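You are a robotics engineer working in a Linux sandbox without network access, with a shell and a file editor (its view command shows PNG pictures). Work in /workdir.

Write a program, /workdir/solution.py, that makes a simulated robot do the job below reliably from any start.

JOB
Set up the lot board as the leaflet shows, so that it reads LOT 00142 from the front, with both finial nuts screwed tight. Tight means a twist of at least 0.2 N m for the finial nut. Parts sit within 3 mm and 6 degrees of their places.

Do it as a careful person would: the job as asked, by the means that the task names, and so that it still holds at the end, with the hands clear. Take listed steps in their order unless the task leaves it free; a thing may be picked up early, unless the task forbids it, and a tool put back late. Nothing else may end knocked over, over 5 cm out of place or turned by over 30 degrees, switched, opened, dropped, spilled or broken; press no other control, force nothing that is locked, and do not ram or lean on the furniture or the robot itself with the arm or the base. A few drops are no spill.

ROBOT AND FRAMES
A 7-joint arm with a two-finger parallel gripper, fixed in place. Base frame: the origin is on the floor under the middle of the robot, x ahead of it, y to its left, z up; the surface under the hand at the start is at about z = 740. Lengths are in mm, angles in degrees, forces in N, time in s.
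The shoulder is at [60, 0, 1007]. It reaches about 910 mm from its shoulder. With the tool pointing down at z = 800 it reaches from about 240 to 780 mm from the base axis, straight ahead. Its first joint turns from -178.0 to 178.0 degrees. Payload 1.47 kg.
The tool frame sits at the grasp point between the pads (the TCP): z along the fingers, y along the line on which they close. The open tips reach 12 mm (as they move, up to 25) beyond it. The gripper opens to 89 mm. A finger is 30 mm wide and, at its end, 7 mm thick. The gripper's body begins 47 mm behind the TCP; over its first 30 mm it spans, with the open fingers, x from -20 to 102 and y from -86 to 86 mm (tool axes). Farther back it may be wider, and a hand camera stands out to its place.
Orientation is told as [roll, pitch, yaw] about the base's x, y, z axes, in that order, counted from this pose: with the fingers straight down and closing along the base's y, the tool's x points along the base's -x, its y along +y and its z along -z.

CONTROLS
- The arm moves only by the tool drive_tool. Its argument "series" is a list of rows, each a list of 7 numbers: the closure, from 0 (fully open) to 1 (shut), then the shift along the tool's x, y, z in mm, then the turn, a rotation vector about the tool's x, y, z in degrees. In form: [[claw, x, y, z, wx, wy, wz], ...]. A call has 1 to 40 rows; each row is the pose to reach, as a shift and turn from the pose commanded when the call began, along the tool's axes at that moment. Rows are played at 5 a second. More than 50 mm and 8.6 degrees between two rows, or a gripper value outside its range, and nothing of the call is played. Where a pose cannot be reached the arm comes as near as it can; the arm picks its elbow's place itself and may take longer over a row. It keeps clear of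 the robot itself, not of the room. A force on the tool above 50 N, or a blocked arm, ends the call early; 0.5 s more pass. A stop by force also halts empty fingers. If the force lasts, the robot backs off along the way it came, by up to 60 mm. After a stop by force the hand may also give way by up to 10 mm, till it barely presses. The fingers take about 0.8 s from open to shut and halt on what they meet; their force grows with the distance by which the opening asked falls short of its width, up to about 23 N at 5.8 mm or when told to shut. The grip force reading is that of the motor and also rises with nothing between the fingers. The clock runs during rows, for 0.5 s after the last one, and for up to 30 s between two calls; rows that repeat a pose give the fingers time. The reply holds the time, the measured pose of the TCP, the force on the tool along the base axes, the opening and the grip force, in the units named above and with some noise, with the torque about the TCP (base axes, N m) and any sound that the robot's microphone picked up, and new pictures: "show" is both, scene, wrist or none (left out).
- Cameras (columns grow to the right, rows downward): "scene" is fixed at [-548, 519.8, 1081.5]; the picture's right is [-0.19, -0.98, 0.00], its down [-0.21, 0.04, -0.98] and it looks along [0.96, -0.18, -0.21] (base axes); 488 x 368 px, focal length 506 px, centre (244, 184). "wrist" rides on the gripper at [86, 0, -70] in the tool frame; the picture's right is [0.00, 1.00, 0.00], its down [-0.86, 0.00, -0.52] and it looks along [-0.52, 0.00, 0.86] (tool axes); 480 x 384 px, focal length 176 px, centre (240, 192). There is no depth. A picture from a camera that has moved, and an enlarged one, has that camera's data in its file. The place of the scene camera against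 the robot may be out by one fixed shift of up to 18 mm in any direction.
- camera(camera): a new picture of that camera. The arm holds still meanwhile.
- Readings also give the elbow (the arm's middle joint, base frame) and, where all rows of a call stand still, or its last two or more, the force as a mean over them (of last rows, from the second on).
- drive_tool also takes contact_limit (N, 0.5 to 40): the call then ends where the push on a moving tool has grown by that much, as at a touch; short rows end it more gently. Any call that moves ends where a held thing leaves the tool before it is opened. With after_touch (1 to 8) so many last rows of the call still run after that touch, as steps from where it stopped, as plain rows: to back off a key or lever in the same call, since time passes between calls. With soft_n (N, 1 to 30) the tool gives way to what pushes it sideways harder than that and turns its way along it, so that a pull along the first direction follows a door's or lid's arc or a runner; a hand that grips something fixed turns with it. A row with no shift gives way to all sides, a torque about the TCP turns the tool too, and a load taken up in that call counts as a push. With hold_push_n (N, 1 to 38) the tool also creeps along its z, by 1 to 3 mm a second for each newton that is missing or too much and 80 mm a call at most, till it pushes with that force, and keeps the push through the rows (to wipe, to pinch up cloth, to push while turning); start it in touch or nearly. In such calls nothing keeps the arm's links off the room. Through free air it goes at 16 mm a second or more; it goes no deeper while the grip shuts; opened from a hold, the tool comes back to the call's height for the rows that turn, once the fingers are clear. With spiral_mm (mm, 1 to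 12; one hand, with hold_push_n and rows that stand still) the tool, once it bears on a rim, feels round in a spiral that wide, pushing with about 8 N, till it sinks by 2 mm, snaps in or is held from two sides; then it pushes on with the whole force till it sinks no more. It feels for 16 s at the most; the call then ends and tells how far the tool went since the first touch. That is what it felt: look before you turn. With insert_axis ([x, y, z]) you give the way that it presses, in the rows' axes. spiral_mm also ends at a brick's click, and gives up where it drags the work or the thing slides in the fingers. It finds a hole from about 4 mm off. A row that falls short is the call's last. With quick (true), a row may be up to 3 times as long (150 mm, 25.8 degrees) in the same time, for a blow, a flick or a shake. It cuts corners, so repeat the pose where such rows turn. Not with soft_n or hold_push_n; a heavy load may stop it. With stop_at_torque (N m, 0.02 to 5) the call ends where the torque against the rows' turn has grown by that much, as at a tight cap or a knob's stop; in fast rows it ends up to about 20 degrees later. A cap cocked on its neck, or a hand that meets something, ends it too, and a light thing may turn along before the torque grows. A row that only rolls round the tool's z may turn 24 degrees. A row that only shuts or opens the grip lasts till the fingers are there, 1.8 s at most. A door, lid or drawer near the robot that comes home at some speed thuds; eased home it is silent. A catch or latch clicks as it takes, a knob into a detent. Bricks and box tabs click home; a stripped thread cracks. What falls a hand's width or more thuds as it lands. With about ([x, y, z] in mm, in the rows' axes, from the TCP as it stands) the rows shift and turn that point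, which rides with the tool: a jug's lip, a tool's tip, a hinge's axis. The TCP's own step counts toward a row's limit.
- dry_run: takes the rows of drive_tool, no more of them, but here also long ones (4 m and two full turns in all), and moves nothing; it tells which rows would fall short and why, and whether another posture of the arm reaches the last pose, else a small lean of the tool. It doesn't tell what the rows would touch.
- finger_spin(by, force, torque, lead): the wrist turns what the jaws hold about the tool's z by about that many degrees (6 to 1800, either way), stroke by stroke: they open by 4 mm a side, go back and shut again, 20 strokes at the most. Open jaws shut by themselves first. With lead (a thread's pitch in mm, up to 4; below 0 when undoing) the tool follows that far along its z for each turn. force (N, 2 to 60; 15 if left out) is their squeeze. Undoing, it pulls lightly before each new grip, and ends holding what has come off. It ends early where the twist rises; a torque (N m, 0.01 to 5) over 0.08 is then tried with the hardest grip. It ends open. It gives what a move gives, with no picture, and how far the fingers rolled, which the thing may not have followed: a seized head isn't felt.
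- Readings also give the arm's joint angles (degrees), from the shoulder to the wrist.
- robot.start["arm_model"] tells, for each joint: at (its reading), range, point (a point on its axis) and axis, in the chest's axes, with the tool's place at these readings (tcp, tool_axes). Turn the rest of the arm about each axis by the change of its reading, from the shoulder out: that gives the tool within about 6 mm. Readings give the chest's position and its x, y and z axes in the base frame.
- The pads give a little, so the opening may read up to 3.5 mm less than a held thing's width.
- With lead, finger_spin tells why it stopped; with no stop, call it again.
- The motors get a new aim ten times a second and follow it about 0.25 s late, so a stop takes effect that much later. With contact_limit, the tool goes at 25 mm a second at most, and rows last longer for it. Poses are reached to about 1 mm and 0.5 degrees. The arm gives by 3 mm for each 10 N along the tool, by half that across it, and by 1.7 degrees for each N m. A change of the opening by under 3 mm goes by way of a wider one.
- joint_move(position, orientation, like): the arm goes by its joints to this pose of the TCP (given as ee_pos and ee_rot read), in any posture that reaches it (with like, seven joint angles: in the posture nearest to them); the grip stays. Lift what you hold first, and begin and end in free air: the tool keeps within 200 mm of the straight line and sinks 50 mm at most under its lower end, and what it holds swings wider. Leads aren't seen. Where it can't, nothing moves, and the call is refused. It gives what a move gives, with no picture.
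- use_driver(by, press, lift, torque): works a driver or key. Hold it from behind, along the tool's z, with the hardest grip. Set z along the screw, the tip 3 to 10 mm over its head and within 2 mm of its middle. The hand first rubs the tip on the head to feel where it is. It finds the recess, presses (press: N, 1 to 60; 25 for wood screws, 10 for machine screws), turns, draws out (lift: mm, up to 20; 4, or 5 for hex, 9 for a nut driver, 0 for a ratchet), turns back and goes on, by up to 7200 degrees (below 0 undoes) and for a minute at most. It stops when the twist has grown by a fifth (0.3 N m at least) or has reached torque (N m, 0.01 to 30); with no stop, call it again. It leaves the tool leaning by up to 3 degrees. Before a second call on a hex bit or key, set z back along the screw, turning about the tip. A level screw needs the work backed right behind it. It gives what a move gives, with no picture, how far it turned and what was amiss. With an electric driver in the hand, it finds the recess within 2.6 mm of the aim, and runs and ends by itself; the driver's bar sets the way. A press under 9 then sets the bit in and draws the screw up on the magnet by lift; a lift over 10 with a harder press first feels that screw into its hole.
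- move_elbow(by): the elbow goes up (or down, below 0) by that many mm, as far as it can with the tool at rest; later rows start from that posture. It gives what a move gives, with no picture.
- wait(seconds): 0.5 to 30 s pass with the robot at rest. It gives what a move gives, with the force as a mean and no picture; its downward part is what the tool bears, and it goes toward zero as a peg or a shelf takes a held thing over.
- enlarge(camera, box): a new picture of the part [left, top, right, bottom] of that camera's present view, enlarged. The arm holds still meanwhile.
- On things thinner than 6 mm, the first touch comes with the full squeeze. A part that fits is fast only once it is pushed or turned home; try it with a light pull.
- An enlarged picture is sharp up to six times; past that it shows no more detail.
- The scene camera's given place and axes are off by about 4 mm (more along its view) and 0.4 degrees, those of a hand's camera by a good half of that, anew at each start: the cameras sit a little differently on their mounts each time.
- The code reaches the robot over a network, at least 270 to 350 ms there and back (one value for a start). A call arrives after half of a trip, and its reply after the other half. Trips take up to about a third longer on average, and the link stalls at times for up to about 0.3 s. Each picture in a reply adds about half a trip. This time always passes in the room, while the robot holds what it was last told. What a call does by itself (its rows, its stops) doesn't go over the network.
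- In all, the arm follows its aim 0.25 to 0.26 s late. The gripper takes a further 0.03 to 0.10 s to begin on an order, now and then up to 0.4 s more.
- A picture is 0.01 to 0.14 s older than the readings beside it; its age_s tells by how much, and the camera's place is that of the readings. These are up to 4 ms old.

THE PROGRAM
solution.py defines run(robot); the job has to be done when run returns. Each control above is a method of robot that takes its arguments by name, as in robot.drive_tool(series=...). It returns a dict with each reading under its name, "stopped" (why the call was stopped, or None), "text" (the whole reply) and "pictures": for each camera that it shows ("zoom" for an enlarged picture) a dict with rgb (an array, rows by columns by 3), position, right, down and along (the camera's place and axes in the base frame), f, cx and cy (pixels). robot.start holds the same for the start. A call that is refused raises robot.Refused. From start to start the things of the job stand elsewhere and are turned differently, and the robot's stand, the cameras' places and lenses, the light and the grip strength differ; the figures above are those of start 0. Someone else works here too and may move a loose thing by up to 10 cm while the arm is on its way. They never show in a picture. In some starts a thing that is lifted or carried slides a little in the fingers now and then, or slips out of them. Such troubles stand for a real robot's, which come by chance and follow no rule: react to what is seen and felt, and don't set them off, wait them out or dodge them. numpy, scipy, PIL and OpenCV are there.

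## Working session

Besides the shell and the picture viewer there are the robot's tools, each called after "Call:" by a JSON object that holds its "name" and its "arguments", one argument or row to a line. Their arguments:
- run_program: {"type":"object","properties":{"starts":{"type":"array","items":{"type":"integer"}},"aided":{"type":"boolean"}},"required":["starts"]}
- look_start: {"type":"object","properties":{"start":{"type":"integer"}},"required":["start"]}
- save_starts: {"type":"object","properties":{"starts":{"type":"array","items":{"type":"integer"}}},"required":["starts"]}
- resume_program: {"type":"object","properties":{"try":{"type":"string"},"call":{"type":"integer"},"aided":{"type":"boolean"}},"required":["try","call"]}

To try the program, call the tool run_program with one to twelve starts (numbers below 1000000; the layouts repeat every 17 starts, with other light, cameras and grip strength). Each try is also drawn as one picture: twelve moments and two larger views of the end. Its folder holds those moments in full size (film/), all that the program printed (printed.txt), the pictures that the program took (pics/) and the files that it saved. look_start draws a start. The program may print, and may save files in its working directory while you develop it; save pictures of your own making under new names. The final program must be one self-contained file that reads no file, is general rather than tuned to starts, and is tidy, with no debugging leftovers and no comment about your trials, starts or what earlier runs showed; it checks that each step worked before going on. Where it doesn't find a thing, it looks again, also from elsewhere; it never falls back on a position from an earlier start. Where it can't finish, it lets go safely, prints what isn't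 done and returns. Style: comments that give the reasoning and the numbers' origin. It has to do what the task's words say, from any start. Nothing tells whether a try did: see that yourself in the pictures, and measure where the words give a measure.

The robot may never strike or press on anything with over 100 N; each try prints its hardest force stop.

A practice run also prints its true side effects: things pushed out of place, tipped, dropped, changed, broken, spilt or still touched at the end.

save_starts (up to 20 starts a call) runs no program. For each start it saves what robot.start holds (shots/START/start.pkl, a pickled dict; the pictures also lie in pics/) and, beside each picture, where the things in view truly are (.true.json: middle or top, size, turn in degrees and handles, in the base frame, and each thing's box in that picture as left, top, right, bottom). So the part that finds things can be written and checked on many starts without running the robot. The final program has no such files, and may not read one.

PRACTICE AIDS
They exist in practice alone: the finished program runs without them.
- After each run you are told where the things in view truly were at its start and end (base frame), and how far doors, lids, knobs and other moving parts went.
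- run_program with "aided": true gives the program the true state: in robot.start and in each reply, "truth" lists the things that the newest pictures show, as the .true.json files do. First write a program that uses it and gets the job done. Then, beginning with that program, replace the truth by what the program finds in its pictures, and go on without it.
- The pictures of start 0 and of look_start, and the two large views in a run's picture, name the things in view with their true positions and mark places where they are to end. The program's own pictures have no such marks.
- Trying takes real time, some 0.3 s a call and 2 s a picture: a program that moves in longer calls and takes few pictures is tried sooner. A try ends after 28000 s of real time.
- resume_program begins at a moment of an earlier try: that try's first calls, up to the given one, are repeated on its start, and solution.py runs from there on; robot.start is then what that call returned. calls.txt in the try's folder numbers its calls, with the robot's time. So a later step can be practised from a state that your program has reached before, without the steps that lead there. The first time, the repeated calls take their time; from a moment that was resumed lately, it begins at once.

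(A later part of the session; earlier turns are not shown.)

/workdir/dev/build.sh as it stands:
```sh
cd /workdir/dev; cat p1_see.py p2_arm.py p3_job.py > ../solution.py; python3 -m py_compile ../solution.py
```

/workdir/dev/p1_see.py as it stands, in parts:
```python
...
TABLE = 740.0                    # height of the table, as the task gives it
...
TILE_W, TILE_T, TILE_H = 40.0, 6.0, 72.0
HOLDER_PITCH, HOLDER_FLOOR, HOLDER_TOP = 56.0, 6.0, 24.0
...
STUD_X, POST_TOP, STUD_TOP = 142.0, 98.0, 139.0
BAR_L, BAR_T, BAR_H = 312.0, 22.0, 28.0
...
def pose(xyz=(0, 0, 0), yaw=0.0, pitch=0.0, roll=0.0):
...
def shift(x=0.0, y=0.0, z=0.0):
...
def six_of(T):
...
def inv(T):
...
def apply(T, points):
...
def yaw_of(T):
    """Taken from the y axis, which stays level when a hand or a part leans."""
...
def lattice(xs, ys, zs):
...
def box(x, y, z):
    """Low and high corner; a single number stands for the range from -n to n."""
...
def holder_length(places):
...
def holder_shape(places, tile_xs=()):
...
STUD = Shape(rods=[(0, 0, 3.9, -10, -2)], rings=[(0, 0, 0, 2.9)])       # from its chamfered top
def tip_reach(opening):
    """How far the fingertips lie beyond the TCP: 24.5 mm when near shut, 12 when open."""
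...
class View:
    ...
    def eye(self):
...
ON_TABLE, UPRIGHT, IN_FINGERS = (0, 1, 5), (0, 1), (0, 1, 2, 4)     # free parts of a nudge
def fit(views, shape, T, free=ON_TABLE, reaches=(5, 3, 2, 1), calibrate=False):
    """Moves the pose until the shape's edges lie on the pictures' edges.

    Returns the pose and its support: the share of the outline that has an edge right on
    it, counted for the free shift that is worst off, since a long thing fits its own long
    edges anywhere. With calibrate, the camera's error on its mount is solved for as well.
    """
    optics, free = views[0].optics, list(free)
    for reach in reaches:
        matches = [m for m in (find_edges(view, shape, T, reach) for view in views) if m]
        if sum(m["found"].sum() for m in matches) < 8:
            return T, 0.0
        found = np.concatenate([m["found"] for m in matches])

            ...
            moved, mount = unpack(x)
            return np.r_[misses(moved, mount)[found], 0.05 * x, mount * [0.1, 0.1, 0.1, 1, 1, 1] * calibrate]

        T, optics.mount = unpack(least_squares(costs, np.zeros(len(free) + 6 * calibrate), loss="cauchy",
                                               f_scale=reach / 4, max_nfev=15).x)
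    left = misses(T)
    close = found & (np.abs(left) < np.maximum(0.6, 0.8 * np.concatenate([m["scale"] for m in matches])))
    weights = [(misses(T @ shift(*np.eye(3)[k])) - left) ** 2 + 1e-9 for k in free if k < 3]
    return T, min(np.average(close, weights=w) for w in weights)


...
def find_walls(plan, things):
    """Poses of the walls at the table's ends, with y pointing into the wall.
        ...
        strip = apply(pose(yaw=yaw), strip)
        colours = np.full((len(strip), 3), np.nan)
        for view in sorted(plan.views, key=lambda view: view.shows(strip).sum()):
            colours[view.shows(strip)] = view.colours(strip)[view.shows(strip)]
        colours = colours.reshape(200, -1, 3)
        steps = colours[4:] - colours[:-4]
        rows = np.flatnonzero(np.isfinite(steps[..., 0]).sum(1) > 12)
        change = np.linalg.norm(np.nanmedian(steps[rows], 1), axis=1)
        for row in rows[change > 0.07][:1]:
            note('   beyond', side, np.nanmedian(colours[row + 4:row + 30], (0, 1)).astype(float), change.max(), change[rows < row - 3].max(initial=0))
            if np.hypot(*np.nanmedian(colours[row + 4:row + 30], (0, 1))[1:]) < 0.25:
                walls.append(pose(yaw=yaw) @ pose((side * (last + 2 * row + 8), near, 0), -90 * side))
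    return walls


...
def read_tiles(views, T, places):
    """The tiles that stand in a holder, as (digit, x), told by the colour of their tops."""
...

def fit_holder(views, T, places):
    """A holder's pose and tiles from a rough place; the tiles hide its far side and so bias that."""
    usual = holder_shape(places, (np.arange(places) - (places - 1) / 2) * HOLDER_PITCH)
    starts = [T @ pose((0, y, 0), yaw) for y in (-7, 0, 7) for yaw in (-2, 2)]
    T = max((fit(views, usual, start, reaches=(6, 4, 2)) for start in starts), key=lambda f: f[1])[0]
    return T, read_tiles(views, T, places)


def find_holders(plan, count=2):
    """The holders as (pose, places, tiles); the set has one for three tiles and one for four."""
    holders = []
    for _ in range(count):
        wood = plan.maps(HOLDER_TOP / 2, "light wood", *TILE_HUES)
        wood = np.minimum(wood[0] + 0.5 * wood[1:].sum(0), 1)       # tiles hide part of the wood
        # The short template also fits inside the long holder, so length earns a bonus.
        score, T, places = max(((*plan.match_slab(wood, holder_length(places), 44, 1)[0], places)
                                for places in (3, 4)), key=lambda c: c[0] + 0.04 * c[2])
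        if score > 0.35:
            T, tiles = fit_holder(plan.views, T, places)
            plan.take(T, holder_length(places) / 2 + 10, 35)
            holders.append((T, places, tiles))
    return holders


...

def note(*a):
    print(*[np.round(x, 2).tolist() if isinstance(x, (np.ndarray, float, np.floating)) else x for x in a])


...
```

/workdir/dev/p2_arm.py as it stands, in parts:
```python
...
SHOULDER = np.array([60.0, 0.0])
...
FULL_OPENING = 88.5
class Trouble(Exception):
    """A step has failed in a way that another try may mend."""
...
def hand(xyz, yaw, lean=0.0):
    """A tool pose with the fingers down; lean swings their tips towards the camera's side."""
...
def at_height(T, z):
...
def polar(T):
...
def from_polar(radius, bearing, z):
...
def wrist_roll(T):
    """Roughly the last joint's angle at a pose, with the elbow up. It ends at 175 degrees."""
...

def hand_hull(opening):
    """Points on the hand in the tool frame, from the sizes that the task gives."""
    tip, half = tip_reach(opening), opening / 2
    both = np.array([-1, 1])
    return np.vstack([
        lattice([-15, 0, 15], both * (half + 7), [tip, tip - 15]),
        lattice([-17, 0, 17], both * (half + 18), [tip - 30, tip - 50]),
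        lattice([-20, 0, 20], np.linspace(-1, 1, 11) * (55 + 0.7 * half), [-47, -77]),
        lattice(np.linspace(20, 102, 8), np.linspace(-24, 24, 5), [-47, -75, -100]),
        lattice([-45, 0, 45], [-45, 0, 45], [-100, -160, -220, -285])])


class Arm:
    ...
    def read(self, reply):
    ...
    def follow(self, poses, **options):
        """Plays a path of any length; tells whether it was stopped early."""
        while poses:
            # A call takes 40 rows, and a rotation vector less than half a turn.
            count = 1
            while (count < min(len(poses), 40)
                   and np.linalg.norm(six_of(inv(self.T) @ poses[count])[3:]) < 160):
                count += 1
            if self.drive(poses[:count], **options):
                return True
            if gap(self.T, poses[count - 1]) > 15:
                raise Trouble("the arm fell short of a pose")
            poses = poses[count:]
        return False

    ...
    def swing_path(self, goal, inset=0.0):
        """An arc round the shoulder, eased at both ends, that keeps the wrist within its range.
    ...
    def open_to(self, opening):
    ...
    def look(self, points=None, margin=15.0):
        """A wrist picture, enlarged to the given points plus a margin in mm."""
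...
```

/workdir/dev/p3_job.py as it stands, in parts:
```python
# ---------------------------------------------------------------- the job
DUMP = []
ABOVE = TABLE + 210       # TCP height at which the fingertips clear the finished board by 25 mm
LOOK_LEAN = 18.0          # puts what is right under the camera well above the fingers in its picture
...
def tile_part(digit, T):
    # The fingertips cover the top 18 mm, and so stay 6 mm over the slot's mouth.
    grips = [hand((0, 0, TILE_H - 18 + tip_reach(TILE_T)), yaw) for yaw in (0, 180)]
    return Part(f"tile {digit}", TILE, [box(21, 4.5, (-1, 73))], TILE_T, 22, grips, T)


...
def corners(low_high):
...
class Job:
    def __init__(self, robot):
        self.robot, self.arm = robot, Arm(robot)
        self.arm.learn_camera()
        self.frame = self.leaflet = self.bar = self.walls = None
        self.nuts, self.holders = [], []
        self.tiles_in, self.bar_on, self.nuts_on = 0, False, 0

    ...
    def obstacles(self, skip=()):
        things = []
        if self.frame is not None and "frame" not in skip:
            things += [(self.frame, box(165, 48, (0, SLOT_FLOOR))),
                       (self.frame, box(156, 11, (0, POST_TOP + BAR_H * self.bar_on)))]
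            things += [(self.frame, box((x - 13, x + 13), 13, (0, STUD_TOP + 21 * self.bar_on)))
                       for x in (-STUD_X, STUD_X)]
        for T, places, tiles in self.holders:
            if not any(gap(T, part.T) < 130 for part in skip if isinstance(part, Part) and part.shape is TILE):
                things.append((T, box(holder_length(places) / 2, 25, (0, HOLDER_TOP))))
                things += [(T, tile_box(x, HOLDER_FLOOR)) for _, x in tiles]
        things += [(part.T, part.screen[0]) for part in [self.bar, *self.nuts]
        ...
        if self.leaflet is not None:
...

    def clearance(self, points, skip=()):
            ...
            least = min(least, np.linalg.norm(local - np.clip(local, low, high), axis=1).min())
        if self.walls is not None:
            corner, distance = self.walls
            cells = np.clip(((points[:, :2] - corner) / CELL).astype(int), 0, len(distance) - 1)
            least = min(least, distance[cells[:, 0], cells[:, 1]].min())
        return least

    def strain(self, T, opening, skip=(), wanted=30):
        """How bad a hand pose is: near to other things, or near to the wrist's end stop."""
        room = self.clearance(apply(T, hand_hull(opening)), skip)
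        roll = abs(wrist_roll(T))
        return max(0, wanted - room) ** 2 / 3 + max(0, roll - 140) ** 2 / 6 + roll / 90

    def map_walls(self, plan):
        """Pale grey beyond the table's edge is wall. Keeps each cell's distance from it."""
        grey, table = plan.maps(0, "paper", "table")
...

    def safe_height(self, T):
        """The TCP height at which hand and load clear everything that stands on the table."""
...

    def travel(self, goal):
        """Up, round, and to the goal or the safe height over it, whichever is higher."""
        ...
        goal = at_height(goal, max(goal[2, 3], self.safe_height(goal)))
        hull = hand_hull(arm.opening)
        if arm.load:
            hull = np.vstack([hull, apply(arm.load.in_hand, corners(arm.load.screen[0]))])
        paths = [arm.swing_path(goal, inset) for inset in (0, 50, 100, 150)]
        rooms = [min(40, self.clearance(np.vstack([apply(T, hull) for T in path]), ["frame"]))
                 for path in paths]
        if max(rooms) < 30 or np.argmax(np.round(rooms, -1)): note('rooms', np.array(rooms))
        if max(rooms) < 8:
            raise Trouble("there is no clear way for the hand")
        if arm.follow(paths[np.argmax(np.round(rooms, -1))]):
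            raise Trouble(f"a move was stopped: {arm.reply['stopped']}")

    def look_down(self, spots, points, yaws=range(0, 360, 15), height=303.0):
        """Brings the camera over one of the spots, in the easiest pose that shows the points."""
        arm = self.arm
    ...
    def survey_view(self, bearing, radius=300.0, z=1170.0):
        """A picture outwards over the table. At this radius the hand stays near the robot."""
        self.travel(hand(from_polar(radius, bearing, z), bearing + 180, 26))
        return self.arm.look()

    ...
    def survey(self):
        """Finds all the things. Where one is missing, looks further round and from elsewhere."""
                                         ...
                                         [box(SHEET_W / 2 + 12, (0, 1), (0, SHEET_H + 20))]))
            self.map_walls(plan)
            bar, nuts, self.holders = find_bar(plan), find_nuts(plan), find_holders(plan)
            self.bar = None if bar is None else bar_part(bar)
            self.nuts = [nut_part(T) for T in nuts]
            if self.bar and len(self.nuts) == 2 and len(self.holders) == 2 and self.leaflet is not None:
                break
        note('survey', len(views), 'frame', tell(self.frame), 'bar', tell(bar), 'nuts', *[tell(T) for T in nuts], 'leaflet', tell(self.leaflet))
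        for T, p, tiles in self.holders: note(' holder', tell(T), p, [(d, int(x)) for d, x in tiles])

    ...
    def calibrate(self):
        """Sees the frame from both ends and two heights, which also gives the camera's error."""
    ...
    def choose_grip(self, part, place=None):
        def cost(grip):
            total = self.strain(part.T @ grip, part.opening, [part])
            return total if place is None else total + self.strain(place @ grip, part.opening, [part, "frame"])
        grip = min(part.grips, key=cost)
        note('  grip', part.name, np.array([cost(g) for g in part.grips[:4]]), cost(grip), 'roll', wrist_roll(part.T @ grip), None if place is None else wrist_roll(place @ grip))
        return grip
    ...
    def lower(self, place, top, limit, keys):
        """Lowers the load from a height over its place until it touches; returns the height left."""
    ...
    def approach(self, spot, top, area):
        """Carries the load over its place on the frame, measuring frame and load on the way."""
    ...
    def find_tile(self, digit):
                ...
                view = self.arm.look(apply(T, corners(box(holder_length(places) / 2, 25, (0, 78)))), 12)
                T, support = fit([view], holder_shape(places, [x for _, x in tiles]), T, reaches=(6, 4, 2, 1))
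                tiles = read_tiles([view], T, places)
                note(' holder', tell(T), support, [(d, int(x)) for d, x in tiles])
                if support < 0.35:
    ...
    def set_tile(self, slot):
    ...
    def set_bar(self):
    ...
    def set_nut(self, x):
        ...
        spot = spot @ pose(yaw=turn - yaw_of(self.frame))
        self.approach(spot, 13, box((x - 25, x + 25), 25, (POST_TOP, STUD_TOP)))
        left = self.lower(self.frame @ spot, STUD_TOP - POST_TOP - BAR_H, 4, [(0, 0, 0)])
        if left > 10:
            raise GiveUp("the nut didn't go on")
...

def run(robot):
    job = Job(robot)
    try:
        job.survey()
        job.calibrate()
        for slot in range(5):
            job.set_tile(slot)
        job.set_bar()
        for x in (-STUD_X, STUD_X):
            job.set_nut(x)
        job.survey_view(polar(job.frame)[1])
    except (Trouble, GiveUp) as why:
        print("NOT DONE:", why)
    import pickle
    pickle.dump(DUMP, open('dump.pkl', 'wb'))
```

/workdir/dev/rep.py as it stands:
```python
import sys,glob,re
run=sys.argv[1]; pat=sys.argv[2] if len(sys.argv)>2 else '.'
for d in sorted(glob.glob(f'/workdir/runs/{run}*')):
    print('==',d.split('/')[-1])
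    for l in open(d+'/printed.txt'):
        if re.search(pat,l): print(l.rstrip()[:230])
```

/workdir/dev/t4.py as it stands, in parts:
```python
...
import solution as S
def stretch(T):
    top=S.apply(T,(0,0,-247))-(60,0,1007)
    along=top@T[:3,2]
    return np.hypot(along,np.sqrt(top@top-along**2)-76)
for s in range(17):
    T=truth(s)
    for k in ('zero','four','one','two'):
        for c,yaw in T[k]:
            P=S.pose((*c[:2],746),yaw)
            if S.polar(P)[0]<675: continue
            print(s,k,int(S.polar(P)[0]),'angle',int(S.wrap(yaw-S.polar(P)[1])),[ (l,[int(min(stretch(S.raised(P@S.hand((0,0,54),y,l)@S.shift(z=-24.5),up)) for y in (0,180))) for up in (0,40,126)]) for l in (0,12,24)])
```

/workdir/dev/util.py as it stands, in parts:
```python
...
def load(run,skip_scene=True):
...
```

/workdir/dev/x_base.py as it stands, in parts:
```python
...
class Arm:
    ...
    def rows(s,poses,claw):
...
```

View /workdir/tmp/a.png

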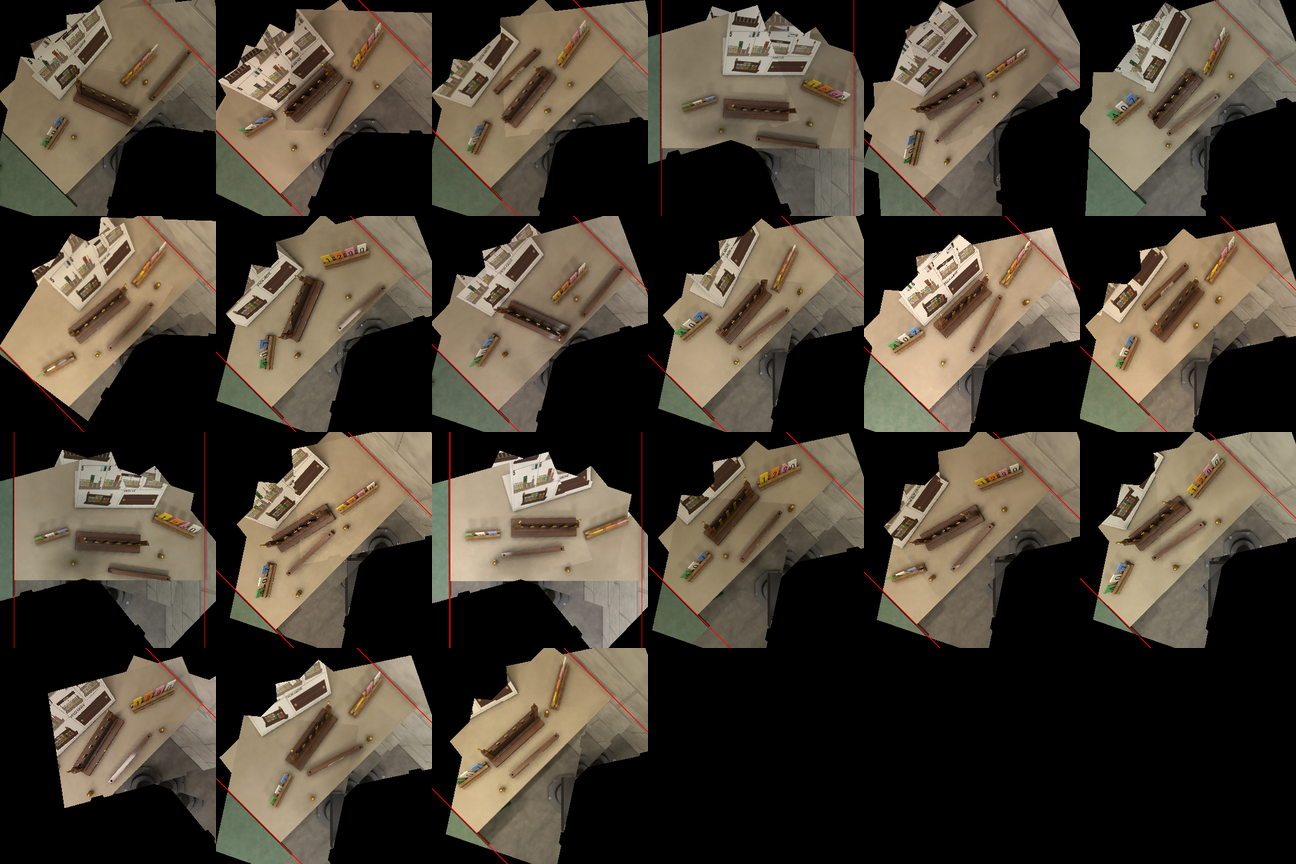

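```bash
cd /workdir && python3 - <<'E'
import re
s=open('dev/p1_see.py').read()
s=re.sub(r"            note\('   beyond'.*\n","",s)
s=s.replace("for row in rows[change > 0.07][:1]:","for row in rows[change > 0.1][:1]:      # bare table gives 0.04 at most, an end 0.18 or more").replace("(0, 1))[1:]) < 0.25:","(0, 1))[1:]) < 0.16:")
s=s.replace('''def fit_holder(views, T, places):
    """A holder's pose and tiles from a rough place; the tiles hide its far side and so bias that."""
    usual = holder_shape(places, (np.arange(places) - (places - 1) / 2) * HOLDER_PITCH)
    starts = [T @ pose((0, y, 0), yaw) for y in (-7, 0, 7) for yaw in (-2, 2)]
    T = max((fit(views, usual, start, reaches=(6, 4, 2)) for start in starts), key=lambda f: f[1])[0]
    return T, read_tiles(views, T, places)
''','''def fit_holder(views, T, places, tile_xs=None):
    """A holder's pose, support and tiles. Its many parallel edges call for several starts."""
    if tile_xs is None:
        tile_xs = (np.arange(places) - (places - 1) / 2) * HOLDER_PITCH
    starts = [T @ pose((0, y, 0), yaw) for y in (-7, 0, 7) for yaw in (-2, 2)]
    T, support = max((fit(views, holder_shape(places, tile_xs), start, (1, 0, 5), (6, 4, 2), worst=False)
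                      for start in starts), key=lambda result: result[1])
    return T, support, read_tiles(views, T, places)
''').replace("(1, 0, 5), (6, 4, 2), worst=False)","reaches=(6, 4, 2))")
s=s.replace("T, tiles = fit_holder(plan.views, T, places)","T, _, tiles = fit_holder(plan.views, T, places)")
s=s.replace('''    it, counted for the free shift that is worst off, since a long thing fits its own long
    edges anywhere.''','''    it. Each free shift weighs the edges that bear on it, and the product of these shares counts,
    since a long thing fits its own long edges anywhere.''') if 0 else s
s=s.replace("    return T, min(np.average(close, weights=w) for w in weights)","    shares = [np.average(close, weights=w) for w in weights]\n    return T, np.prod(shares) ** (1 / len(shares))")
s=s.replace('''    it, counted for the free shift that is worst off, since a long thing fits its own long
    edges anywhere.''','''    it. As a long thing fits its own long edges anywhere, each free shift gets its own share
    and their geometric mean counts.''')
open('dev/p1_see.py','w').write(s)

s=open('dev/p2_arm.py').read()
s=s.replace('''def hand_hull(''','''def stretch(T):
    """The wrist joint's distance from the shoulder, 649 mm at full stretch (from arm_model).

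    That joint lies 247 mm behind the TCP and 76 mm off the tool's axis, on the shoulder's side.
    """
    top = apply(T, (0, 0, -247)) - (*SHOULDER, 1007)
    along = top @ T[:3, 2]
    return np.hypot(along, np.sqrt(top @ top - along ** 2) - 76)


def within_reach(T):
    """The pose with its fingers swung outwards as far as is needed to reach it."""
    about = pose(T[:3, 3], polar(T)[1])
    for _ in range(60):
        if stretch(T) < 630:
            break
        T = about @ pose(pitch=-0.5) @ inv(about) @ T
    return T


def hand_hull(''')
s=s.replace('''        while poses:
            # A call''','''        poses = [within_reach(T) for T in poses]
        while poses:
            # A call''')
open('dev/p2_arm.py','w').write(s)

s=open('dev/p3_job.py').read()
s=s.replace('''    # The fingertips cover the top 18 mm, and so stay 6 mm over the slot's mouth.
    grips = [hand((0, 0, TILE_H - 18 + tip_reach(TILE_T)), yaw) for yaw in (0, 180)]''','''    # The fingertips' lowest corner is 18 mm under the top, and so stays 8 mm over the slot's
    # mouth. Leaning along the tile gains reach.
    grips = [hand((0, 0, TILE_H - 18 + 15 * np.sin(np.radians(lean))), yaw, lean) @ shift(z=-tip_reach(TILE_T))
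             @ shift(x=8 * np.sin(np.radians(lean))) for lean in (0, 12, 20) for yaw in (0, 180)]''')
s=s.replace("self.frame = self.leaflet = self.bar = self.walls = None\n        self.nuts, self.holders = [], []","self.frame = self.leaflet = self.bar = None\n        self.nuts, self.holders, self.walls = [], [], []")
s=s.replace("        things = []\n        if self.frame is not None and","        things = [(shift(*SHOULDER, TABLE), box(70, 70, (0, 330)))]       # the robot's own column\n        things += [(T, box(2000, (0, 500), 2000)) for T in self.walls]\n        if self.frame is not None and")
old=s[s.index("        if self.walls is not None:\n            corner"):s.index("        return least")]
s=s.replace(old,"")
old=s[s.index("    def strain("):s.index("    def safe_height(")]
s=s.replace(old,'''    def strain(self, T, opening, skip=(), wanted=30):
        """How bad a hand pose is: near to other things, or near to an end of the arm's range."""
        room = self.clearance(apply(T, hand_hull(opening)), skip)
        roll, far = abs(wrist_roll(T)), stretch(at_height(T, max(T[2, 3], ABOVE - 40)))
        return (max(0, wanted - room) ** 2 / 3 + max(0, roll - 140) ** 2 / 6 + roll / 90
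                + max(0, far - 612, 270 - stretch(T)) ** 2 / 10)

''')
old=s[s.index("        hull = hand_hull(arm.opening)\n        if arm.load:"):s.index("    def look_down(")]
s=s.replace(old,'''        hull = hand_hull(arm.opening)
        if arm.load:
            hull = np.vstack([hull, apply(arm.load.in_hand, np.linspace(*arm.load.screen[0], 20)),
                              apply(arm.load.in_hand, corners(arm.load.screen[0]))])
        paths = [arm.swing_path(goal, inset) for inset in (0, 50, 100, 150)]
        rooms = [np.array([self.clearance(apply(T, hull), ["frame"]) for T in path]) for path in paths]
        best = np.argmin([np.mean(np.maximum(0, 40 - room) ** 2) + k for k, room in enumerate(rooms)])
        if best or rooms[best].min() < 20: note('rooms', best, np.array([r.min() for r in rooms]))
        if rooms[best].min() < 3:
            raise Trouble("there is no clear way for the hand")
        if arm.follow(paths[best]):
            raise Trouble(f"a move was stopped: {arm.reply['stopped']}")

''')
s=s.replace('''        self.travel(hand(from_polar(radius, bearing, z), bearing + 180, 26))
''','''        options = [hand(from_polar(r, bearing, z), bearing + 180, 26) for r in radius - np.arange(0, 100, 20)]
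        self.travel(min(options, key=lambda T: self.strain(T, FULL_OPENING, wanted=40) - polar(T)[0] / 20))
''')
s=s.replace('''            self.map_walls(plan)
''','')
s=s.replace('''            if self.bar and len(self.nuts) == 2''','''            ends = [apply(T, lattice([-1, 1], [0], [0]) * holder_length(n) / 2) for T, n, _ in self.holders]
            self.walls = find_walls(plan, np.vstack([apply(self.frame, corners(box(165, 48, 0))), *ends]))
            if self.bar and len(self.nuts) == 2''')
s=s.replace("        for T, p, tiles in self.holders: note(' holder'","        note('walls', *[(round(yaw_of(w), 1), round(-inv(w)[1, 3])) for w in self.walls])\n        for T, p, tiles in self.holders: note(' holder'")
s=s.replace('''                T, support = fit([view], holder_shape(places, [x for _, x in tiles]), T, reaches=(6, 4, 2, 1))
                tiles = read_tiles([view], T, places)
''','''                T, support, tiles = fit_holder([view], T, places, [x for _, x in tiles])
''')
s=s.replace('''            return total if place is None else total + self.strain(place @ grip, part.opening, [part, "frame"])''','''            if place is not None:
                total += self.strain(place @ grip, part.opening, [part, "frame"])
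            return total + 20 * (1 + grip[2, 2])         # upright fingers, other things being equal''')
s=s.replace("np.array([cost(g) for g in part.grips[:4]])","np.array([cost(g) for g in part.grips[:6]])")
old=s[s.index("        self.approach(spot, 13, box("):s.index("        if left > 10:")]
s=s.replace(old,'''        self.approach(spot, 13, box((x - 50, x + 50), 50, (0, POST_TOP)))
        view = arm.look(apply(self.frame, [(x, 0, STUD_TOP)]), 15)
        stud, support = fit([view], STUD, self.frame @ shift(x, 0, STUD_TOP), UPRIGHT, (2, 1.5, 1, 0.7))
        note('  stud', six_of(inv(self.frame @ shift(x, 0, STUD_TOP)) @ stud)[:2], support)
        left = self.lower(stud @ shift(-x, 0, -STUD_TOP) @ spot, STUD_TOP - POST_TOP - BAR_H, 4, [(0, 0, 0)])
''')
old=s[s.index("def run(robot):"):]
s=s.replace(old,'''def run(robot):
    job = Job(robot)
    try:
        job.survey()
        job.calibrate()
        for slot in range(5):
            job.set_tile(slot)
        job.set_bar()
        for x in (-STUD_X, STUD_X):
            job.set_nut(x)
        job.survey_view(polar(job.frame)[1])
    except (Trouble, GiveUp) as why:
        print("NOT DONE:", why)
        if isinstance(why, Dropped):
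            job.arm.load = None
            job.arm.open_to(FULL_OPENING)
        if not job.arm.load:
            job.survey_view(polar(job.arm.T)[1])
            job.survey_view(polar(job.frame)[1])
    import pickle
    pickle.dump(DUMP, open('dump.pkl', 'wb'))
    open('log.txt', 'w').write('\\n'.join(LOG))
''')
s=s.replace("DUMP = []\n","DUMP = []\n")
open('dev/p3_job.py','w').write(s)
s=open('dev/p1_see.py').read()
s=s.replace('''def note(*a):
    print(*[np.round(x, 2).tolist() if isinstance(x, (np.ndarray, float, np.floating)) else x for x in a])''','''LOG = []


def note(*a):
    LOG.append(' '.join(str(np.round(np.asarray(x, float), 2).tolist() if isinstance(x, (np.ndarray, float, np.floating)) else x) for x in a))''')
open('dev/p1_see.py','w').write(s)
E
sed -i "s#open(d+'/printed.txt')#[*(open(glob.glob(d+'/**/log.txt',recursive=True)[0]) if glob.glob(d+'/**/log.txt',recursive=True) else []),*open(d+'/printed.txt')]#" dev/rep.py
sh dev/build.sh; python3 - <<'E'
import sys; sys.path.insert(0,'/workdir')
import solution as S, numpy as np, pickle,glob,json
p=S.tile_part('0',np.eye(4))
for g in p.grips: print(S.apply(g,[(-15,0,24.5),(15,0,24.5),(0,0,10)]).round(1).tolist())
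for s in range(17):
    d=pickle.load(open(f'/workdir/shots/{s}/start.pkl','rb')); x,y,z=d['ee_pos']; print(s,round(np.hypot(x-60,y)),round(np.degrees(np.arctan2(y,x-60))),z,d['ee_rot'],end=' | ')
E
```

```text
[[15.0, 0.0, 54.0], [-15.0, 0.0, 54.0], [0.0, 0.0, 68.5]]
[[-15.0, 0.0, 54.0], [15.0, -0.0, 54.0], [0.0, 0.0, 68.5]]
[[13.0, 0.0, 54.3], [-16.3, 0.0, 60.6], [1.4, 0.0, 71.6]]
[[-13.0, 0.0, 54.3], [16.3, -0.0, 60.6], [-1.4, 0.0, 71.6]]
[[11.5, 0.0, 54.9], [-16.7, 0.0, 65.2], [2.4, 0.0, 73.7]]
[[-11.5, 0.0, 54.9], [16.7, -0.0, 65.2], [-2.4, 0.0, 73.7]]
0 403 -3 1000.0 [0.0, 0.0, 0.1] | 1 473 76 1018.7 [0.0, 0.0, 0.0] | 2 410 76 1094.8 [0.0, 0.0, 0.0] | 3 353 24 1068.0 [0.0, 0.0, 0.0] | 4 458 62 1053.2 [0.0, 0.0, 0.0] | 5 376 1 1033.5 [0.0, 0.0, 0.0] | 6 478 -26 1048.5 [0.0, 0.0, 0.1] | 7 487 85 1084.3 [0.0, 0.0, 0.0] | 8 405 -15 1006.2 [0.0, 0.0, 0.1] | 9 334 18 1050.0 [0.0, 0.0, 0.0] | 10 449 88 1075.3 [0.0, 0.0, 0.0] | 11 510 99 1046.3 [0.0, 0.0, 0.0] | 12 493 64 990.0 [0.0, 0.0, 0.0] | 13 449 59 1083.9 [0.0, 0.0, 0.0] | 14 383 56 1046.9 [0.0, 0.0, 0.0] | 15 412 65 1033.5 [0.0, 0.0, 0.0] | 16 350 75 1087.3 [0.0, 0.0, 0.0] | 
```

Call:
{"name": "run_program", "arguments": {
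  "starts": [42,43,44,45,46,47,48,49,50,51,52,53],
  "aided": true
}}

```text
start 42: the program ran to its end; ended at 401 s after 198 calls; force stops 0; side effects: lb header is still touched; picture: runs/013_start42/film.png
truly, at the start (base frame, mm): lot board frame middle [506.0, -123.0, 809.0], turned -89.0 degrees; number zero tile middle [469.0, 187.0, 782.0], turned -85.0 degrees; number zero tile middle [536.0, -525.0, 782.0], turned -69.0 degrees; number one tile middle [475.0, -369.0, 782.0], turned -69.0 degrees; number four tile middle [464.0, 243.0, 782.0], turned -85.0 degrees; number two tile middle [496.0, -421.0, 782.0], turned -69.0 degrees; header bar middle [383.0, -63.0, 754.0], turned 96.0 degrees; finial nut middle [329.0, 124.0, 757.0], turned -179.0 degrees; finial nut middle [290.0, -249.0, 757.0], turned -173.0 degrees; number seven tile middle [474.0, 131.0, 782.0], turned -85.0 degrees; tile holder middle [469.0, 187.0, 752.0], turned -85.0 degrees; leaflet middle [742.0, -140.0, 873.0], turned -73.0 degrees
truly, at the end (base frame, mm): lot board frame middle [506.0, -123.0, 809.0], turned -89.0 degrees; number zero tile middle [504.0, -23.0, 800.0], turned -89.0 degrees; number one tile middle [506.0, -123.0, 800.0], turned -89.0 degrees; number four tile middle [507.0, -174.0, 800.0], turned -89.0 degrees; number two tile middle [507.0, -223.0, 800.0], turned -89.0 degrees; header bar middle [505.0, -133.0, 893.0], turned -89.0 degrees; finial nut middle [329.0, 124.0, 757.0], turned -179.0 degrees; finial nut middle [290.0, -249.0, 757.0], turned -173.0 degrees; leaflet middle [742.0, -140.0, 873.0], turned -73.0 degrees; tile holder middle [505.0, -447.0, 752.0], turned -69.0 degrees; number nine tile middle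 [515.0, -473.0, 782.0], turned -69.0 degrees; tile holder middle [469.0, 187.0, 752.0], turned -85.0 degrees
NOT DONE: the bar didn't go on

start 43: the program ran to its end; ended at 119 s after 53 calls; force stops 0; side effects: none; picture: runs/013_start43/film.png
truly, at the start (base frame, mm): lot board frame middle [457.0, 414.0, 809.0], turned -41.0 degrees; number zero tile middle [193.0, 584.0, 782.0], turned -42.0 degrees; number zero tile middle [694.0, 100.0, 782.0], turned -64.0 degrees; number one tile middle [620.0, 251.0, 782.0], turned -64.0 degrees; number four tile middle [151.0, 622.0, 782.0], turned -42.0 degrees; number two tile middle [645.0, 200.0, 782.0], turned -64.0 degrees; header bar middle [341.0, 268.0, 754.0], turned -39.0 degrees; finial nut middle [246.0, 442.0, 757.0], turned 154.0 degrees; finial nut middle [489.0, 113.0, 757.0], turned 61.0 degrees; number nine tile middle [670.0, 150.0, 782.0], turned -64.0 degrees; tile holder middle [657.0, 175.0, 752.0], turned -64.0 degrees
truly, at the end (base frame, mm): lot board frame middle [457.0, 414.0, 809.0], turned -41.0 degrees; number zero tile middle [193.0, 584.0, 782.0], turned -42.0 degrees; number zero tile middle [694.0, 100.0, 782.0], turned -64.0 degrees; number one tile middle [620.0, 251.0, 782.0], turned -64.0 degrees; number four tile middle [151.0, 622.0, 782.0], turned -42.0 degrees; number two tile middle [645.0, 200.0, 782.0], turned -64.0 degrees; header bar middle [341.0, 268.0, 754.0], turned -39.0 degrees; finial nut middle [246.0, 442.0, 757.0], turned 154.0 degrees; finial nut middle [489.0, 113.0, 757.0], turned 61.0 degrees
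NOT DONE: the tile 0 isn't where it was

start 44: the program ran to its end; ended at 308 s after 159 calls; force stops 0; side effects: lb two is still touched; picture: runs/013_start44/film.png
truly, at the start (base frame, mm): lot board frame middle [345.0, 434.0, 809.0], turned -61.0 degrees; number zero tile middle [110.0, 660.0, 782.0], turned -69.0 degrees; number zero tile middle [631.0, 111.0, 782.0], turned -68.0 degrees; number one tile middle [569.0, 267.0, 782.0], turned -68.0 degrees; number four tile middle [90.0, 713.0, 782.0], turned -69.0 degrees; number two tile middle [590.0, 215.0, 782.0], turned -68.0 degrees; header bar middle [247.0, 329.0, 754.0], turned 138.0 degrees; finial nut middle [87.0, 539.0, 757.0], turned -12.0 degrees; finial nut middle [437.0, 167.0, 757.0], turned 157.0 degrees; number seven tile middle [130.0, 608.0, 782.0], turned -69.0 degrees; leaflet middle [464.0, 654.0, 873.0], turned -36.0 degrees; tile holder middle [110.0, 660.0, 752.0], turned -69.0 degrees
truly, at the end (base frame, mm): lot board frame middle [345.0, 434.0, 809.0], turned -61.0 degrees; number zero tile middle [322.0, 478.0, 800.0], turned -61.0 degrees; number zero tile middle [297.0, 523.0, 800.0], turned -61.0 degrees; number one tile middle [345.0, 435.0, 800.0], turned -61.0 degrees; number four tile middle [369.0, 391.0, 800.0], turned -61.0 degrees; number two tile middle [394.0, 347.0, 800.0], turned -61.0 degrees; header bar middle [247.0, 329.0, 754.0], turned 138.0 degrees; finial nut middle [87.0, 539.0, 757.0], turned -12.0 degrees; finial nut middle [437.0, 167.0, 757.0], turned 157.0 degrees; tile holder middle [599.0, 188.0, 752.0], turned -68.0 degrees; number nine tile middle [610.0, 163.0, 782.0], turned -68.0 degrees; leaflet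 middle [464.0, 654.0, 873.0], turned -36.0 degrees; number seven tile middle [129.0, 608.0, 782.0], turned -69.0 degrees; tile holder middle [110.0, 660.0, 752.0], turned -69.0 degrees
NOT DONE: the tile didn't go in

start 45: the program ran to its end; ended at 449 s after 223 calls; force stops 0; side effects: lb header is still touched; picture: runs/013_start45/film.png
truly, at the start (base frame, mm): lot board frame middle [370.0, 463.0, 809.0], turned -51.0 degrees; number zero tile middle [94.0, 663.0, 782.0], turned -29.0 degrees; number zero tile middle [662.0, 171.0, 782.0], turned -39.0 degrees; number one tile middle [532.0, 278.0, 782.0], turned -39.0 degrees; number four tile middle [45.0, 690.0, 782.0], turned -29.0 degrees; number two tile middle [575.0, 242.0, 782.0], turned -39.0 degrees; header bar middle [283.0, 366.0, 754.0], turned 125.0 degrees; finial nut middle [149.0, 387.0, 757.0], turned 91.0 degrees; finial nut middle [379.0, 169.0, 757.0], turned -154.0 degrees; number seven tile middle [143.0, 636.0, 782.0], turned -29.0 degrees; tile holder middle [94.0, 663.0, 752.0], turned -29.0 degrees
truly, at the end (base frame, mm): lot board frame middle [370.0, 463.0, 809.0], turned -51.0 degrees; number four tile middle [402.0, 423.0, 800.0], turned -51.0 degrees; number two tile middle [433.0, 385.0, 800.0], turned -51.0 degrees; header bar middle [375.0, 455.0, 893.0], turned -51.0 degrees; finial nut middle [149.0, 387.0, 757.0], turned 91.0 degrees; finial nut middle [379.0, 169.0, 757.0], turned -154.0 degrees; leaflet middle [566.0, 625.0, 873.0], turned -28.0 degrees; number seven tile middle [143.0, 636.0, 782.0], turned -29.0 degrees; tile holder middle [597.0, 224.0, 752.0], turned -39.0 degrees; number nine tile middle [618.0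, 207.0, 782.0], turned -39.0 degrees; tile holder middle [94.0, 663.0, 752.0], turned -29.0 degrees
NOT DONE: the bar didn't go on

start 46: the program ran to its end; ended at 436 s after 227 calls; force stops 0; side effects: lb finial is still touched; picture: runs/013_start46/film.png
truly, at the start (base frame, mm): lot board frame middle [408.0, 355.0, 809.0], turned -41.0 degrees; number zero tile middle [225.0, 579.0, 782.0], turned -35.0 degrees; number zero tile middle [690.0, 94.0, 782.0], turned -50.0 degrees; number one tile middle [582.0, 222.0, 782.0], turned -50.0 degrees; number four tile middle [179.0, 611.0, 782.0], turned -35.0 degrees; number two tile middle [618.0, 179.0, 782.0], turned -50.0 degrees; header bar middle [387.0, 216.0, 754.0], turned -43.0 degrees; finial nut middle [156.0, 458.0, 757.0], turned 59.0 degrees; finial nut middle [587.0, 102.0, 757.0], turned 132.0 degrees; number seven tile middle [271.0, 547.0, 782.0], turned -35.0 degrees; tile holder middle [225.0, 579.0, 752.0], turned -35.0 degrees
truly, at the end (base frame, mm): lot board frame middle [408.0, 355.0, 809.0], turned -41.0 degrees; number zero tile middle [370.0, 388.0, 800.0], turned -41.0 degrees; number zero tile middle [332.0, 421.0, 800.0], turned -41.0 degrees; number one tile middle [408.0, 355.0, 800.0], turned -41.0 degrees; number four tile middle [445.0, 322.0, 800.0], turned -41.0 degrees; number two tile middle [482.0, 289.0, 800.0], turned -41.0 degrees; header bar middle [409.0, 355.0, 852.0], turned -41.0 degrees; finial nut middle [301.0, 449.0, 895.0], turned -56.0 degrees; finial nut middle [587.0, 102.0, 757.0], turned 132.0 degrees; number seven tile middle [271.0, 547.0, 782.0], turned -35.0 degrees; tile holder middle [225.0, 579.0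, 752.0], turned -35.0 degrees; leaflet middle [652.0, 429.0, 873.0], turned -29.0 degrees
NOT DONE: the nut didn't go on

start 47: the program ran to its end; ended at 110 s after 47 calls; force stops 0; side effects: lb zero b is still touched; picture: runs/013_start47/film.png
truly, at the start (base frame, mm): lot board frame middle [444.0, 278.0, 809.0], turned 147.0 degrees; number zero tile middle [270.0, 548.0, 782.0], turned -33.0 degrees; number zero tile middle [711.0, -67.0, 782.0], turned -64.0 degrees; number one tile middle [636.0, 83.0, 782.0], turned -64.0 degrees; number four tile middle [223.0, 579.0, 782.0], turned -33.0 degrees; number two tile middle [661.0, 33.0, 782.0], turned -64.0 degrees; header bar middle [370.0, 119.0, 754.0], turned -40.0 degrees; finial nut middle [513.0, -41.0, 757.0], turned 109.0 degrees; leaflet middle [590.0, 411.0, 873.0], turned -46.0 degrees; number nine tile middle [686.0, -17.0, 782.0], turned -64.0 degrees; tile holder middle [674.0, 8.0, 752.0], turned -64.0 degrees; number seven tile middle [317.0, 517.0, 782.0], turned -33.0 degrees
truly, at the end (base frame, mm): lot board frame middle [444.0, 278.0, 809.0], turned 147.0 degrees; number zero tile middle [270.0, 548.0, 782.0], turned -33.0 degrees; number zero tile middle [528.0, 223.0, 800.0], turned 147.0 degrees; number one tile middle [636.0, 83.0, 782.0], turned -64.0 degrees; number four tile middle [223.0, 579.0, 782.0], turned -33.0 degrees; number two tile middle [661.0, 33.0, 782.0], turned -64.0 degrees; header bar middle [370.0, 119.0, 754.0], turned -40.0 degrees; finial nut middle [513.0, -41.0, 757.0], turned 109.0 degrees; leaflet middle [590.0, 411.0, 873.0], turned -46.0 degrees; tile holder middle [674.0, 8.0, 752.0], turned -64.0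 degrees; number nine tile middle [686.0, -17.0, 782.0], turned -64.0 degrees; number seven tile middle [317.0, 517.0, 782.0], turned -33.0 degrees; tile holder middle [270.0, 548.0, 752.0], turned -33.0 degrees
NOT DONE: the tile didn't go in

start 48: the program ran to its end; ended at 120 s after 56 calls; force stops 0; side effects: lb zero b is still touched; picture: runs/013_start48/film.png
truly, at the start (base frame, mm): lot board frame middle [408.0, 433.0, 809.0], turned -52.0 degrees; number zero tile middle [200.0, 628.0, 782.0], turned -62.0 degrees; number zero tile middle [692.0, 107.0, 782.0], turned -65.0 degrees; number one tile middle [621.0, 259.0, 782.0], turned -65.0 degrees; number four tile middle [174.0, 677.0, 782.0], turned -62.0 degrees; number two tile middle [644.0, 209.0, 782.0], turned -65.0 degrees; header bar middle [347.0, 322.0, 754.0], turned 129.0 degrees; finial nut middle [148.0, 522.0, 757.0], turned 111.0 degrees; finial nut middle [476.0, 140.0, 757.0], turned 62.0 degrees; number seven tile middle [227.0, 578.0, 782.0], turned -62.0 degrees; tile holder middle [200.0, 628.0, 752.0], turned -62.0 degrees
truly, at the end (base frame, mm): lot board frame middle [408.0, 433.0, 809.0], turned -52.0 degrees; number zero tile middle [200.0, 628.0, 782.0], turned -62.0 degrees; number zero tile middle [516.0, 401.0, 930.0], turned -57.0 degrees; number one tile middle [621.0, 259.0, 782.0], turned -65.0 degrees; number four tile middle [174.0, 677.0, 782.0], turned -62.0 degrees; number two tile middle [644.0, 209.0, 782.0], turned -65.0 degrees; header bar middle [347.0, 322.0, 754.0], turned 129.0 degrees; finial nut middle [148.0, 522.0, 757.0], turned 111.0 degrees; finial nut middle [476.0, 140.0, 757.0], turned 62.0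 degrees; leaflet middle [573.0, 540.0, 873.0], turned -44.0 degrees; tile holder middle [656.0, 183.0, 752.0], turned -65.0 degrees; number nine tile middle [668.0, 158.0, 782.0], turned -65.0 degrees; number seven tile middle [227.0, 578.0, 782.0], turned -62.0 degrees; tile holder middle [200.0, 628.0, 752.0], turned -62.0 degrees
NOT DONE: the arm fell short of a pose

start 49: the program crashed; ended at 339 s after 176 calls; force stops 0; side effects: none; picture: runs/013_start49/film.png
truly, at the start (base frame, mm): lot board frame middle [440.0, 326.0, 809.0], turned -36.0 degrees; number zero tile middle [179.0, 481.0, 782.0], turned -28.0 degrees; number zero tile middle [727.0, -2.0, 782.0], turned -37.0 degrees; number one tile middle [593.0, 100.0, 782.0], turned -37.0 degrees; number four tile middle [129.0, 507.0, 782.0], turned -28.0 degrees; number two tile middle [637.0, 66.0, 782.0], turned -37.0 degrees; header bar middle [334.0, 209.0, 754.0], turned -62.0 degrees; finial nut middle [138.0, 321.0, 757.0], turned 149.0 degrees; finial nut middle [447.0, 31.0, 757.0], turned 165.0 degrees; number seven tile middle [229.0, 455.0, 782.0], turned -28.0 degrees; tile holder middle [179.0, 481.0, 752.0], turned -28.0 degrees
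truly, at the end (base frame, mm): lot board frame middle [440.0, 326.0, 809.0], turned -36.0 degrees; number zero tile middle [400.0, 355.0, 800.0], turned -35.0 degrees; number zero tile middle [359.0, 384.0, 800.0], turned -36.0 degrees; number one tile middle [440.0, 326.0, 800.0], turned -36.0 degrees; number four tile middle [480.0, 296.0, 800.0], turned -35.0 degrees; number two tile middle [521.0, 268.0, 800.0], turned -36.0 degrees; header bar middle [334.0, 209.0, 754.0], turned -62.0 degrees; finial nut middle [138.0, 321.0, 757.0], turned 149.0 degrees; finial nut middle [447.0, 31.0, 757.0], turned 165.0 degrees; number seven tile middle [229.0, 455.0, 782.0], turned -28.0 degrees; tile holder middle [179.0, 481.0, 752.0], turned -28.0 degrees; leaflet middle [649.0, 455.0, 873.0], turned -58.0 degrees; tile holder middle [660.0, 50.0, 752.0], turned -37.0 degrees
NOT DONE: the arm fell short of a pose
Traceback (most recent call last):
  File "solution.py", line 1313, in run
    job.set_bar()
    ~~~~~~~~~~~^^
  File "solution.py", line 1259, in set_bar
    self.pick(bar, self.frame @ spot)
    ~~~~~~~~~^^^^^^^^^^^^^^^^^^^^^^^^
  File "solution.py", line 1129, in pick
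    self.look_down([part.T[:2, 3]], apply(part.T, corners(part.screen[0])))
    ~~~~~~~~~~~~~~^^^^^^^^^^^^^^^^^^^^^^^^^^^^^^^^^^^^^^^^^^^^^^^^^^^^^^^^^
  File "solution.py", line 963, in look_down
    self.travel(min(options, key=lambda T: self.strain(T, arm.opening, ["frame"], 55)
    ~~~~~~~~~~~^^^^^^^^^^^^^^^^^^^^^^^^^^^^^^^^^^^^^^^^^^^^^^^^^^^^^^^^^^^^^^^^^^^^^^
  File "solution.py", line 955, in travel
    if arm.follow(paths[best]):
       ~~~~~~~~~~^^^^^^^^^^^^^
  File "solution.py", line 755, in follow
    raise Trouble("the arm fell short of a pose")
<run_path>.Trouble: the arm fell short of a pose

During handling of the above exception, another exception occurred:

Traceback (most recent call last):
  File "solution.py", line 1323, in run
    job.survey_view(polar(job.arm.T)[1])
    ~~~~~~~~~~~~~~~^^^^^^^^^^^^^^^^^^^^^
  File "solution.py", line 971, in survey_view
    self.travel(min(options, key=lambda T: self.strain(T, FULL_OPENING, wanted=40) - polar(T)[0] / 20))
    ~~~~~~~~~~~^^^^^^^^^^^^^^^^^^^^^^^^^^^^^^^^^^^^^^^^^^^^^^^^^^^^^^^^^^^^^^^^^^^^^^^^^^^^^^^^^^^^^^^^
  File "solution.py", line 955, in travel
    if arm.follow(paths[best]):
       ~~~~~~~~~~^^^^^^^^^^^^^
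  File "solution.py", line 755, in follow
    raise Trouble("the arm fell short of a pose")
<run_path>.Trouble: the arm fell short of a pose

start 50: the program ran to its end; ended at 347 s after 160 calls; force stops 0; side effects: lb two is still touched; picture: runs/013_start50/film.png
truly, at the start (base frame, mm): lot board frame middle [355.0, 469.0, 809.0], turned 132.0 degrees; number zero tile middle [172.0, 674.0, 782.0], turned -53.0 degrees; number zero tile middle [703.0, 216.0, 782.0], turned -15.0 degrees; number one tile middle [541.0, 260.0, 782.0], turned -15.0 degrees; number four tile middle [139.0, 719.0, 782.0], turned -53.0 degrees; number two tile middle [595.0, 245.0, 782.0], turned -15.0 degrees; header bar middle [267.0, 367.0, 754.0], turned -48.0 degrees; finial nut middle [97.0, 528.0, 757.0], turned 120.0 degrees; finial nut middle [482.0, 304.0, 757.0], turned 135.0 degrees; number nine tile middle [649.0, 231.0, 782.0], turned -15.0 degrees; tile holder middle [622.0, 238.0, 752.0], turned -15.0 degrees
truly, at the end (base frame, mm): lot board frame middle [355.0, 469.0, 809.0], turned 132.0 degrees; number zero tile middle [389.0, 432.0, 800.0], turned 132.0 degrees; number zero tile middle [422.0, 395.0, 800.0], turned 132.0 degrees; number one tile middle [355.0, 469.0, 800.0], turned 132.0 degrees; number two tile middle [288.0, 544.0, 842.0], turned 132.0 degrees; header bar middle [267.0, 367.0, 754.0], turned -48.0 degrees; finial nut middle [97.0, 528.0, 757.0], turned 120.0 degrees; finial nut middle [482.0, 304.0, 757.0], turned 135.0 degrees; number seven tile middle [206.0, 629.0, 782.0], turned -53.0 degrees; tile holder middle [172.0, 674.0, 752.0], turned -53.0 degrees; leaflet middle [576.0, 679.0, 873.0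], turned -61.0 degrees
NOT DONE: the tile didn't go in

start 51: the program ran to its end; ended at 310 s after 154 calls; force stops 0; side effects: none; picture: runs/013_start51/film.png
truly, at the start (base frame, mm): lot board frame middle [366.0, 342.0, 809.0], turned -50.0 degrees; number zero tile middle [120.0, 545.0, 782.0], turned -60.0 degrees; number zero tile middle [678.0, 37.0, 782.0], turned -39.0 degrees; number one tile middle [547.0, 143.0, 782.0], turned -39.0 degrees; number four tile middle [92.0, 593.0, 782.0], turned -60.0 degrees; number two tile middle [591.0, 108.0, 782.0], turned -39.0 degrees; header bar middle [310.0, 187.0, 754.0], turned 137.0 degrees; finial nut middle [170.0, 348.0, 757.0], turned 166.0 degrees; finial nut middle [516.0, 51.0, 757.0], turned 148.0 degrees; number nine tile middle [634.0, 73.0, 782.0], turned -39.0 degrees; tile holder middle [613.0, 90.0, 752.0], turned -39.0 degrees; leaflet middle [610.0, 371.0, 873.0], turned -43.0 degrees
truly, at the end (base frame, mm): lot board frame middle [366.0, 342.0, 809.0], turned -50.0 degrees; number zero tile middle [334.0, 380.0, 800.0], turned -50.0 degrees; number zero tile middle [302.0, 418.0, 800.0], turned -50.0 degrees; number one tile middle [365.0, 342.0, 800.0], turned -50.0 degrees; number four tile middle [398.0, 303.0, 800.0], turned -50.0 degrees; number two tile middle [591.0, 108.0, 782.0], turned -39.0 degrees; header bar middle [310.0, 187.0, 754.0], turned 137.0 degrees; finial nut middle [170.0, 348.0, 757.0], turned 166.0 degrees; finial nut middle [516.0, 51.0, 757.0], turned 148.0 degrees
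NOT DONE: the tile 2 isn't where it was

start 52: the program ran to its end; ended at 895 s after 274 calls; force stops 0; side effects: none; picture: runs/013_start52/film.png
truly, at the start (base frame, mm): lot board frame middle [386.0, 422.0, 809.0], turned 157.0 degrees; number zero tile middle [161.0, 600.0, 782.0], turned -7.0 degrees; number zero tile middle [671.0, 118.0, 782.0], turned -73.0 degrees; number one tile middle [623.0, 279.0, 782.0], turned -73.0 degrees; number four tile middle [106.0, 607.0, 782.0], turned -7.0 degrees; number two tile middle [639.0, 225.0, 782.0], turned -73.0 degrees; header bar middle [390.0, 121.0, 754.0], turned -47.0 degrees; finial nut middle [148.0, 450.0, 757.0], turned 75.0 degrees; finial nut middle [447.0, 188.0, 757.0], turned 158.0 degrees; number nine tile middle [655.0, 171.0, 782.0], turned -73.0 degrees; tile holder middle [647.0, 198.0, 752.0], turned -73.0 degrees
truly, at the end (base frame, mm): lot board frame middle [386.0, 422.0, 809.0], turned 157.0 degrees; number zero tile middle [432.0, 402.0, 800.0], turned 157.0 degrees; number zero tile middle [478.0, 382.0, 800.0], turned 157.0 degrees; number one tile middle [386.0, 421.0, 800.0], turned 157.0 degrees; number four tile middle [341.0, 442.0, 800.0], turned 157.0 degrees; number two tile middle [294.0, 461.0, 800.0], turned 157.0 degrees; header bar middle [387.0, 422.0, 852.0], turned 157.0 degrees; finial nut middle [255.0, 478.0, 883.0], turned -126.0 degrees; finial nut middle [516.0, 366.0, 883.0], turned -82.0 degrees

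start 53: the program ran to its end; ended at 321 s after 154 calls; force stops 0; side effects: none; picture: runs/013_start53/film.png
truly, at the start (base frame, mm): lot board frame middle [370.0, 277.0, 809.0], turned 66.0 degrees; number zero tile middle [225.0, 536.0, 782.0], turned -33.0 degrees; number zero tile middle [621.0, 56.0, 782.0], turned -43.0 degrees; number one tile middle [498.0, 170.0, 782.0], turned -43.0 degrees; number four tile middle [178.0, 567.0, 782.0], turned -33.0 degrees; number two tile middle [539.0, 132.0, 782.0], turned -43.0 degrees; header bar middle [521.0, -50.0, 754.0], turned -39.0 degrees; finial nut middle [205.0, 443.0, 757.0], turned -106.0 degrees; finial nut middle [487.0, 78.0, 757.0], turned 55.0 degrees; number nine tile middle [580.0, 94.0, 782.0], turned -43.0 degrees; leaflet middle [619.0, 454.0, 873.0], turned -40.0 degrees; tile holder middle [560.0, 113.0, 752.0], turned -43.0 degrees; number seven tile middle [272.0, 506.0, 782.0], turned -33.0 degrees
truly, at the end (base frame, mm): lot board frame middle [370.0, 277.0, 809.0], turned 66.0 degrees; number zero tile middle [350.0, 231.0, 800.0], turned 66.0 degrees; number zero tile middle [329.0, 186.0, 800.0], turned 66.0 degrees; number one tile middle [370.0, 277.0, 800.0], turned 66.0 degrees; number four tile middle [390.0, 323.0, 800.0], turned 66.0 degrees; number two tile middle [539.0, 132.0, 782.0], turned -43.0 degrees; header bar middle [521.0, -50.0, 754.0], turned -39.0 degrees; finial nut middle [205.0, 443.0, 757.0], turned -106.0 degrees; finial nut middle [487.0, 78.0, 757.0], turned 55.0 degrees
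NOT DONE: the tile 2 isn't where it was
```

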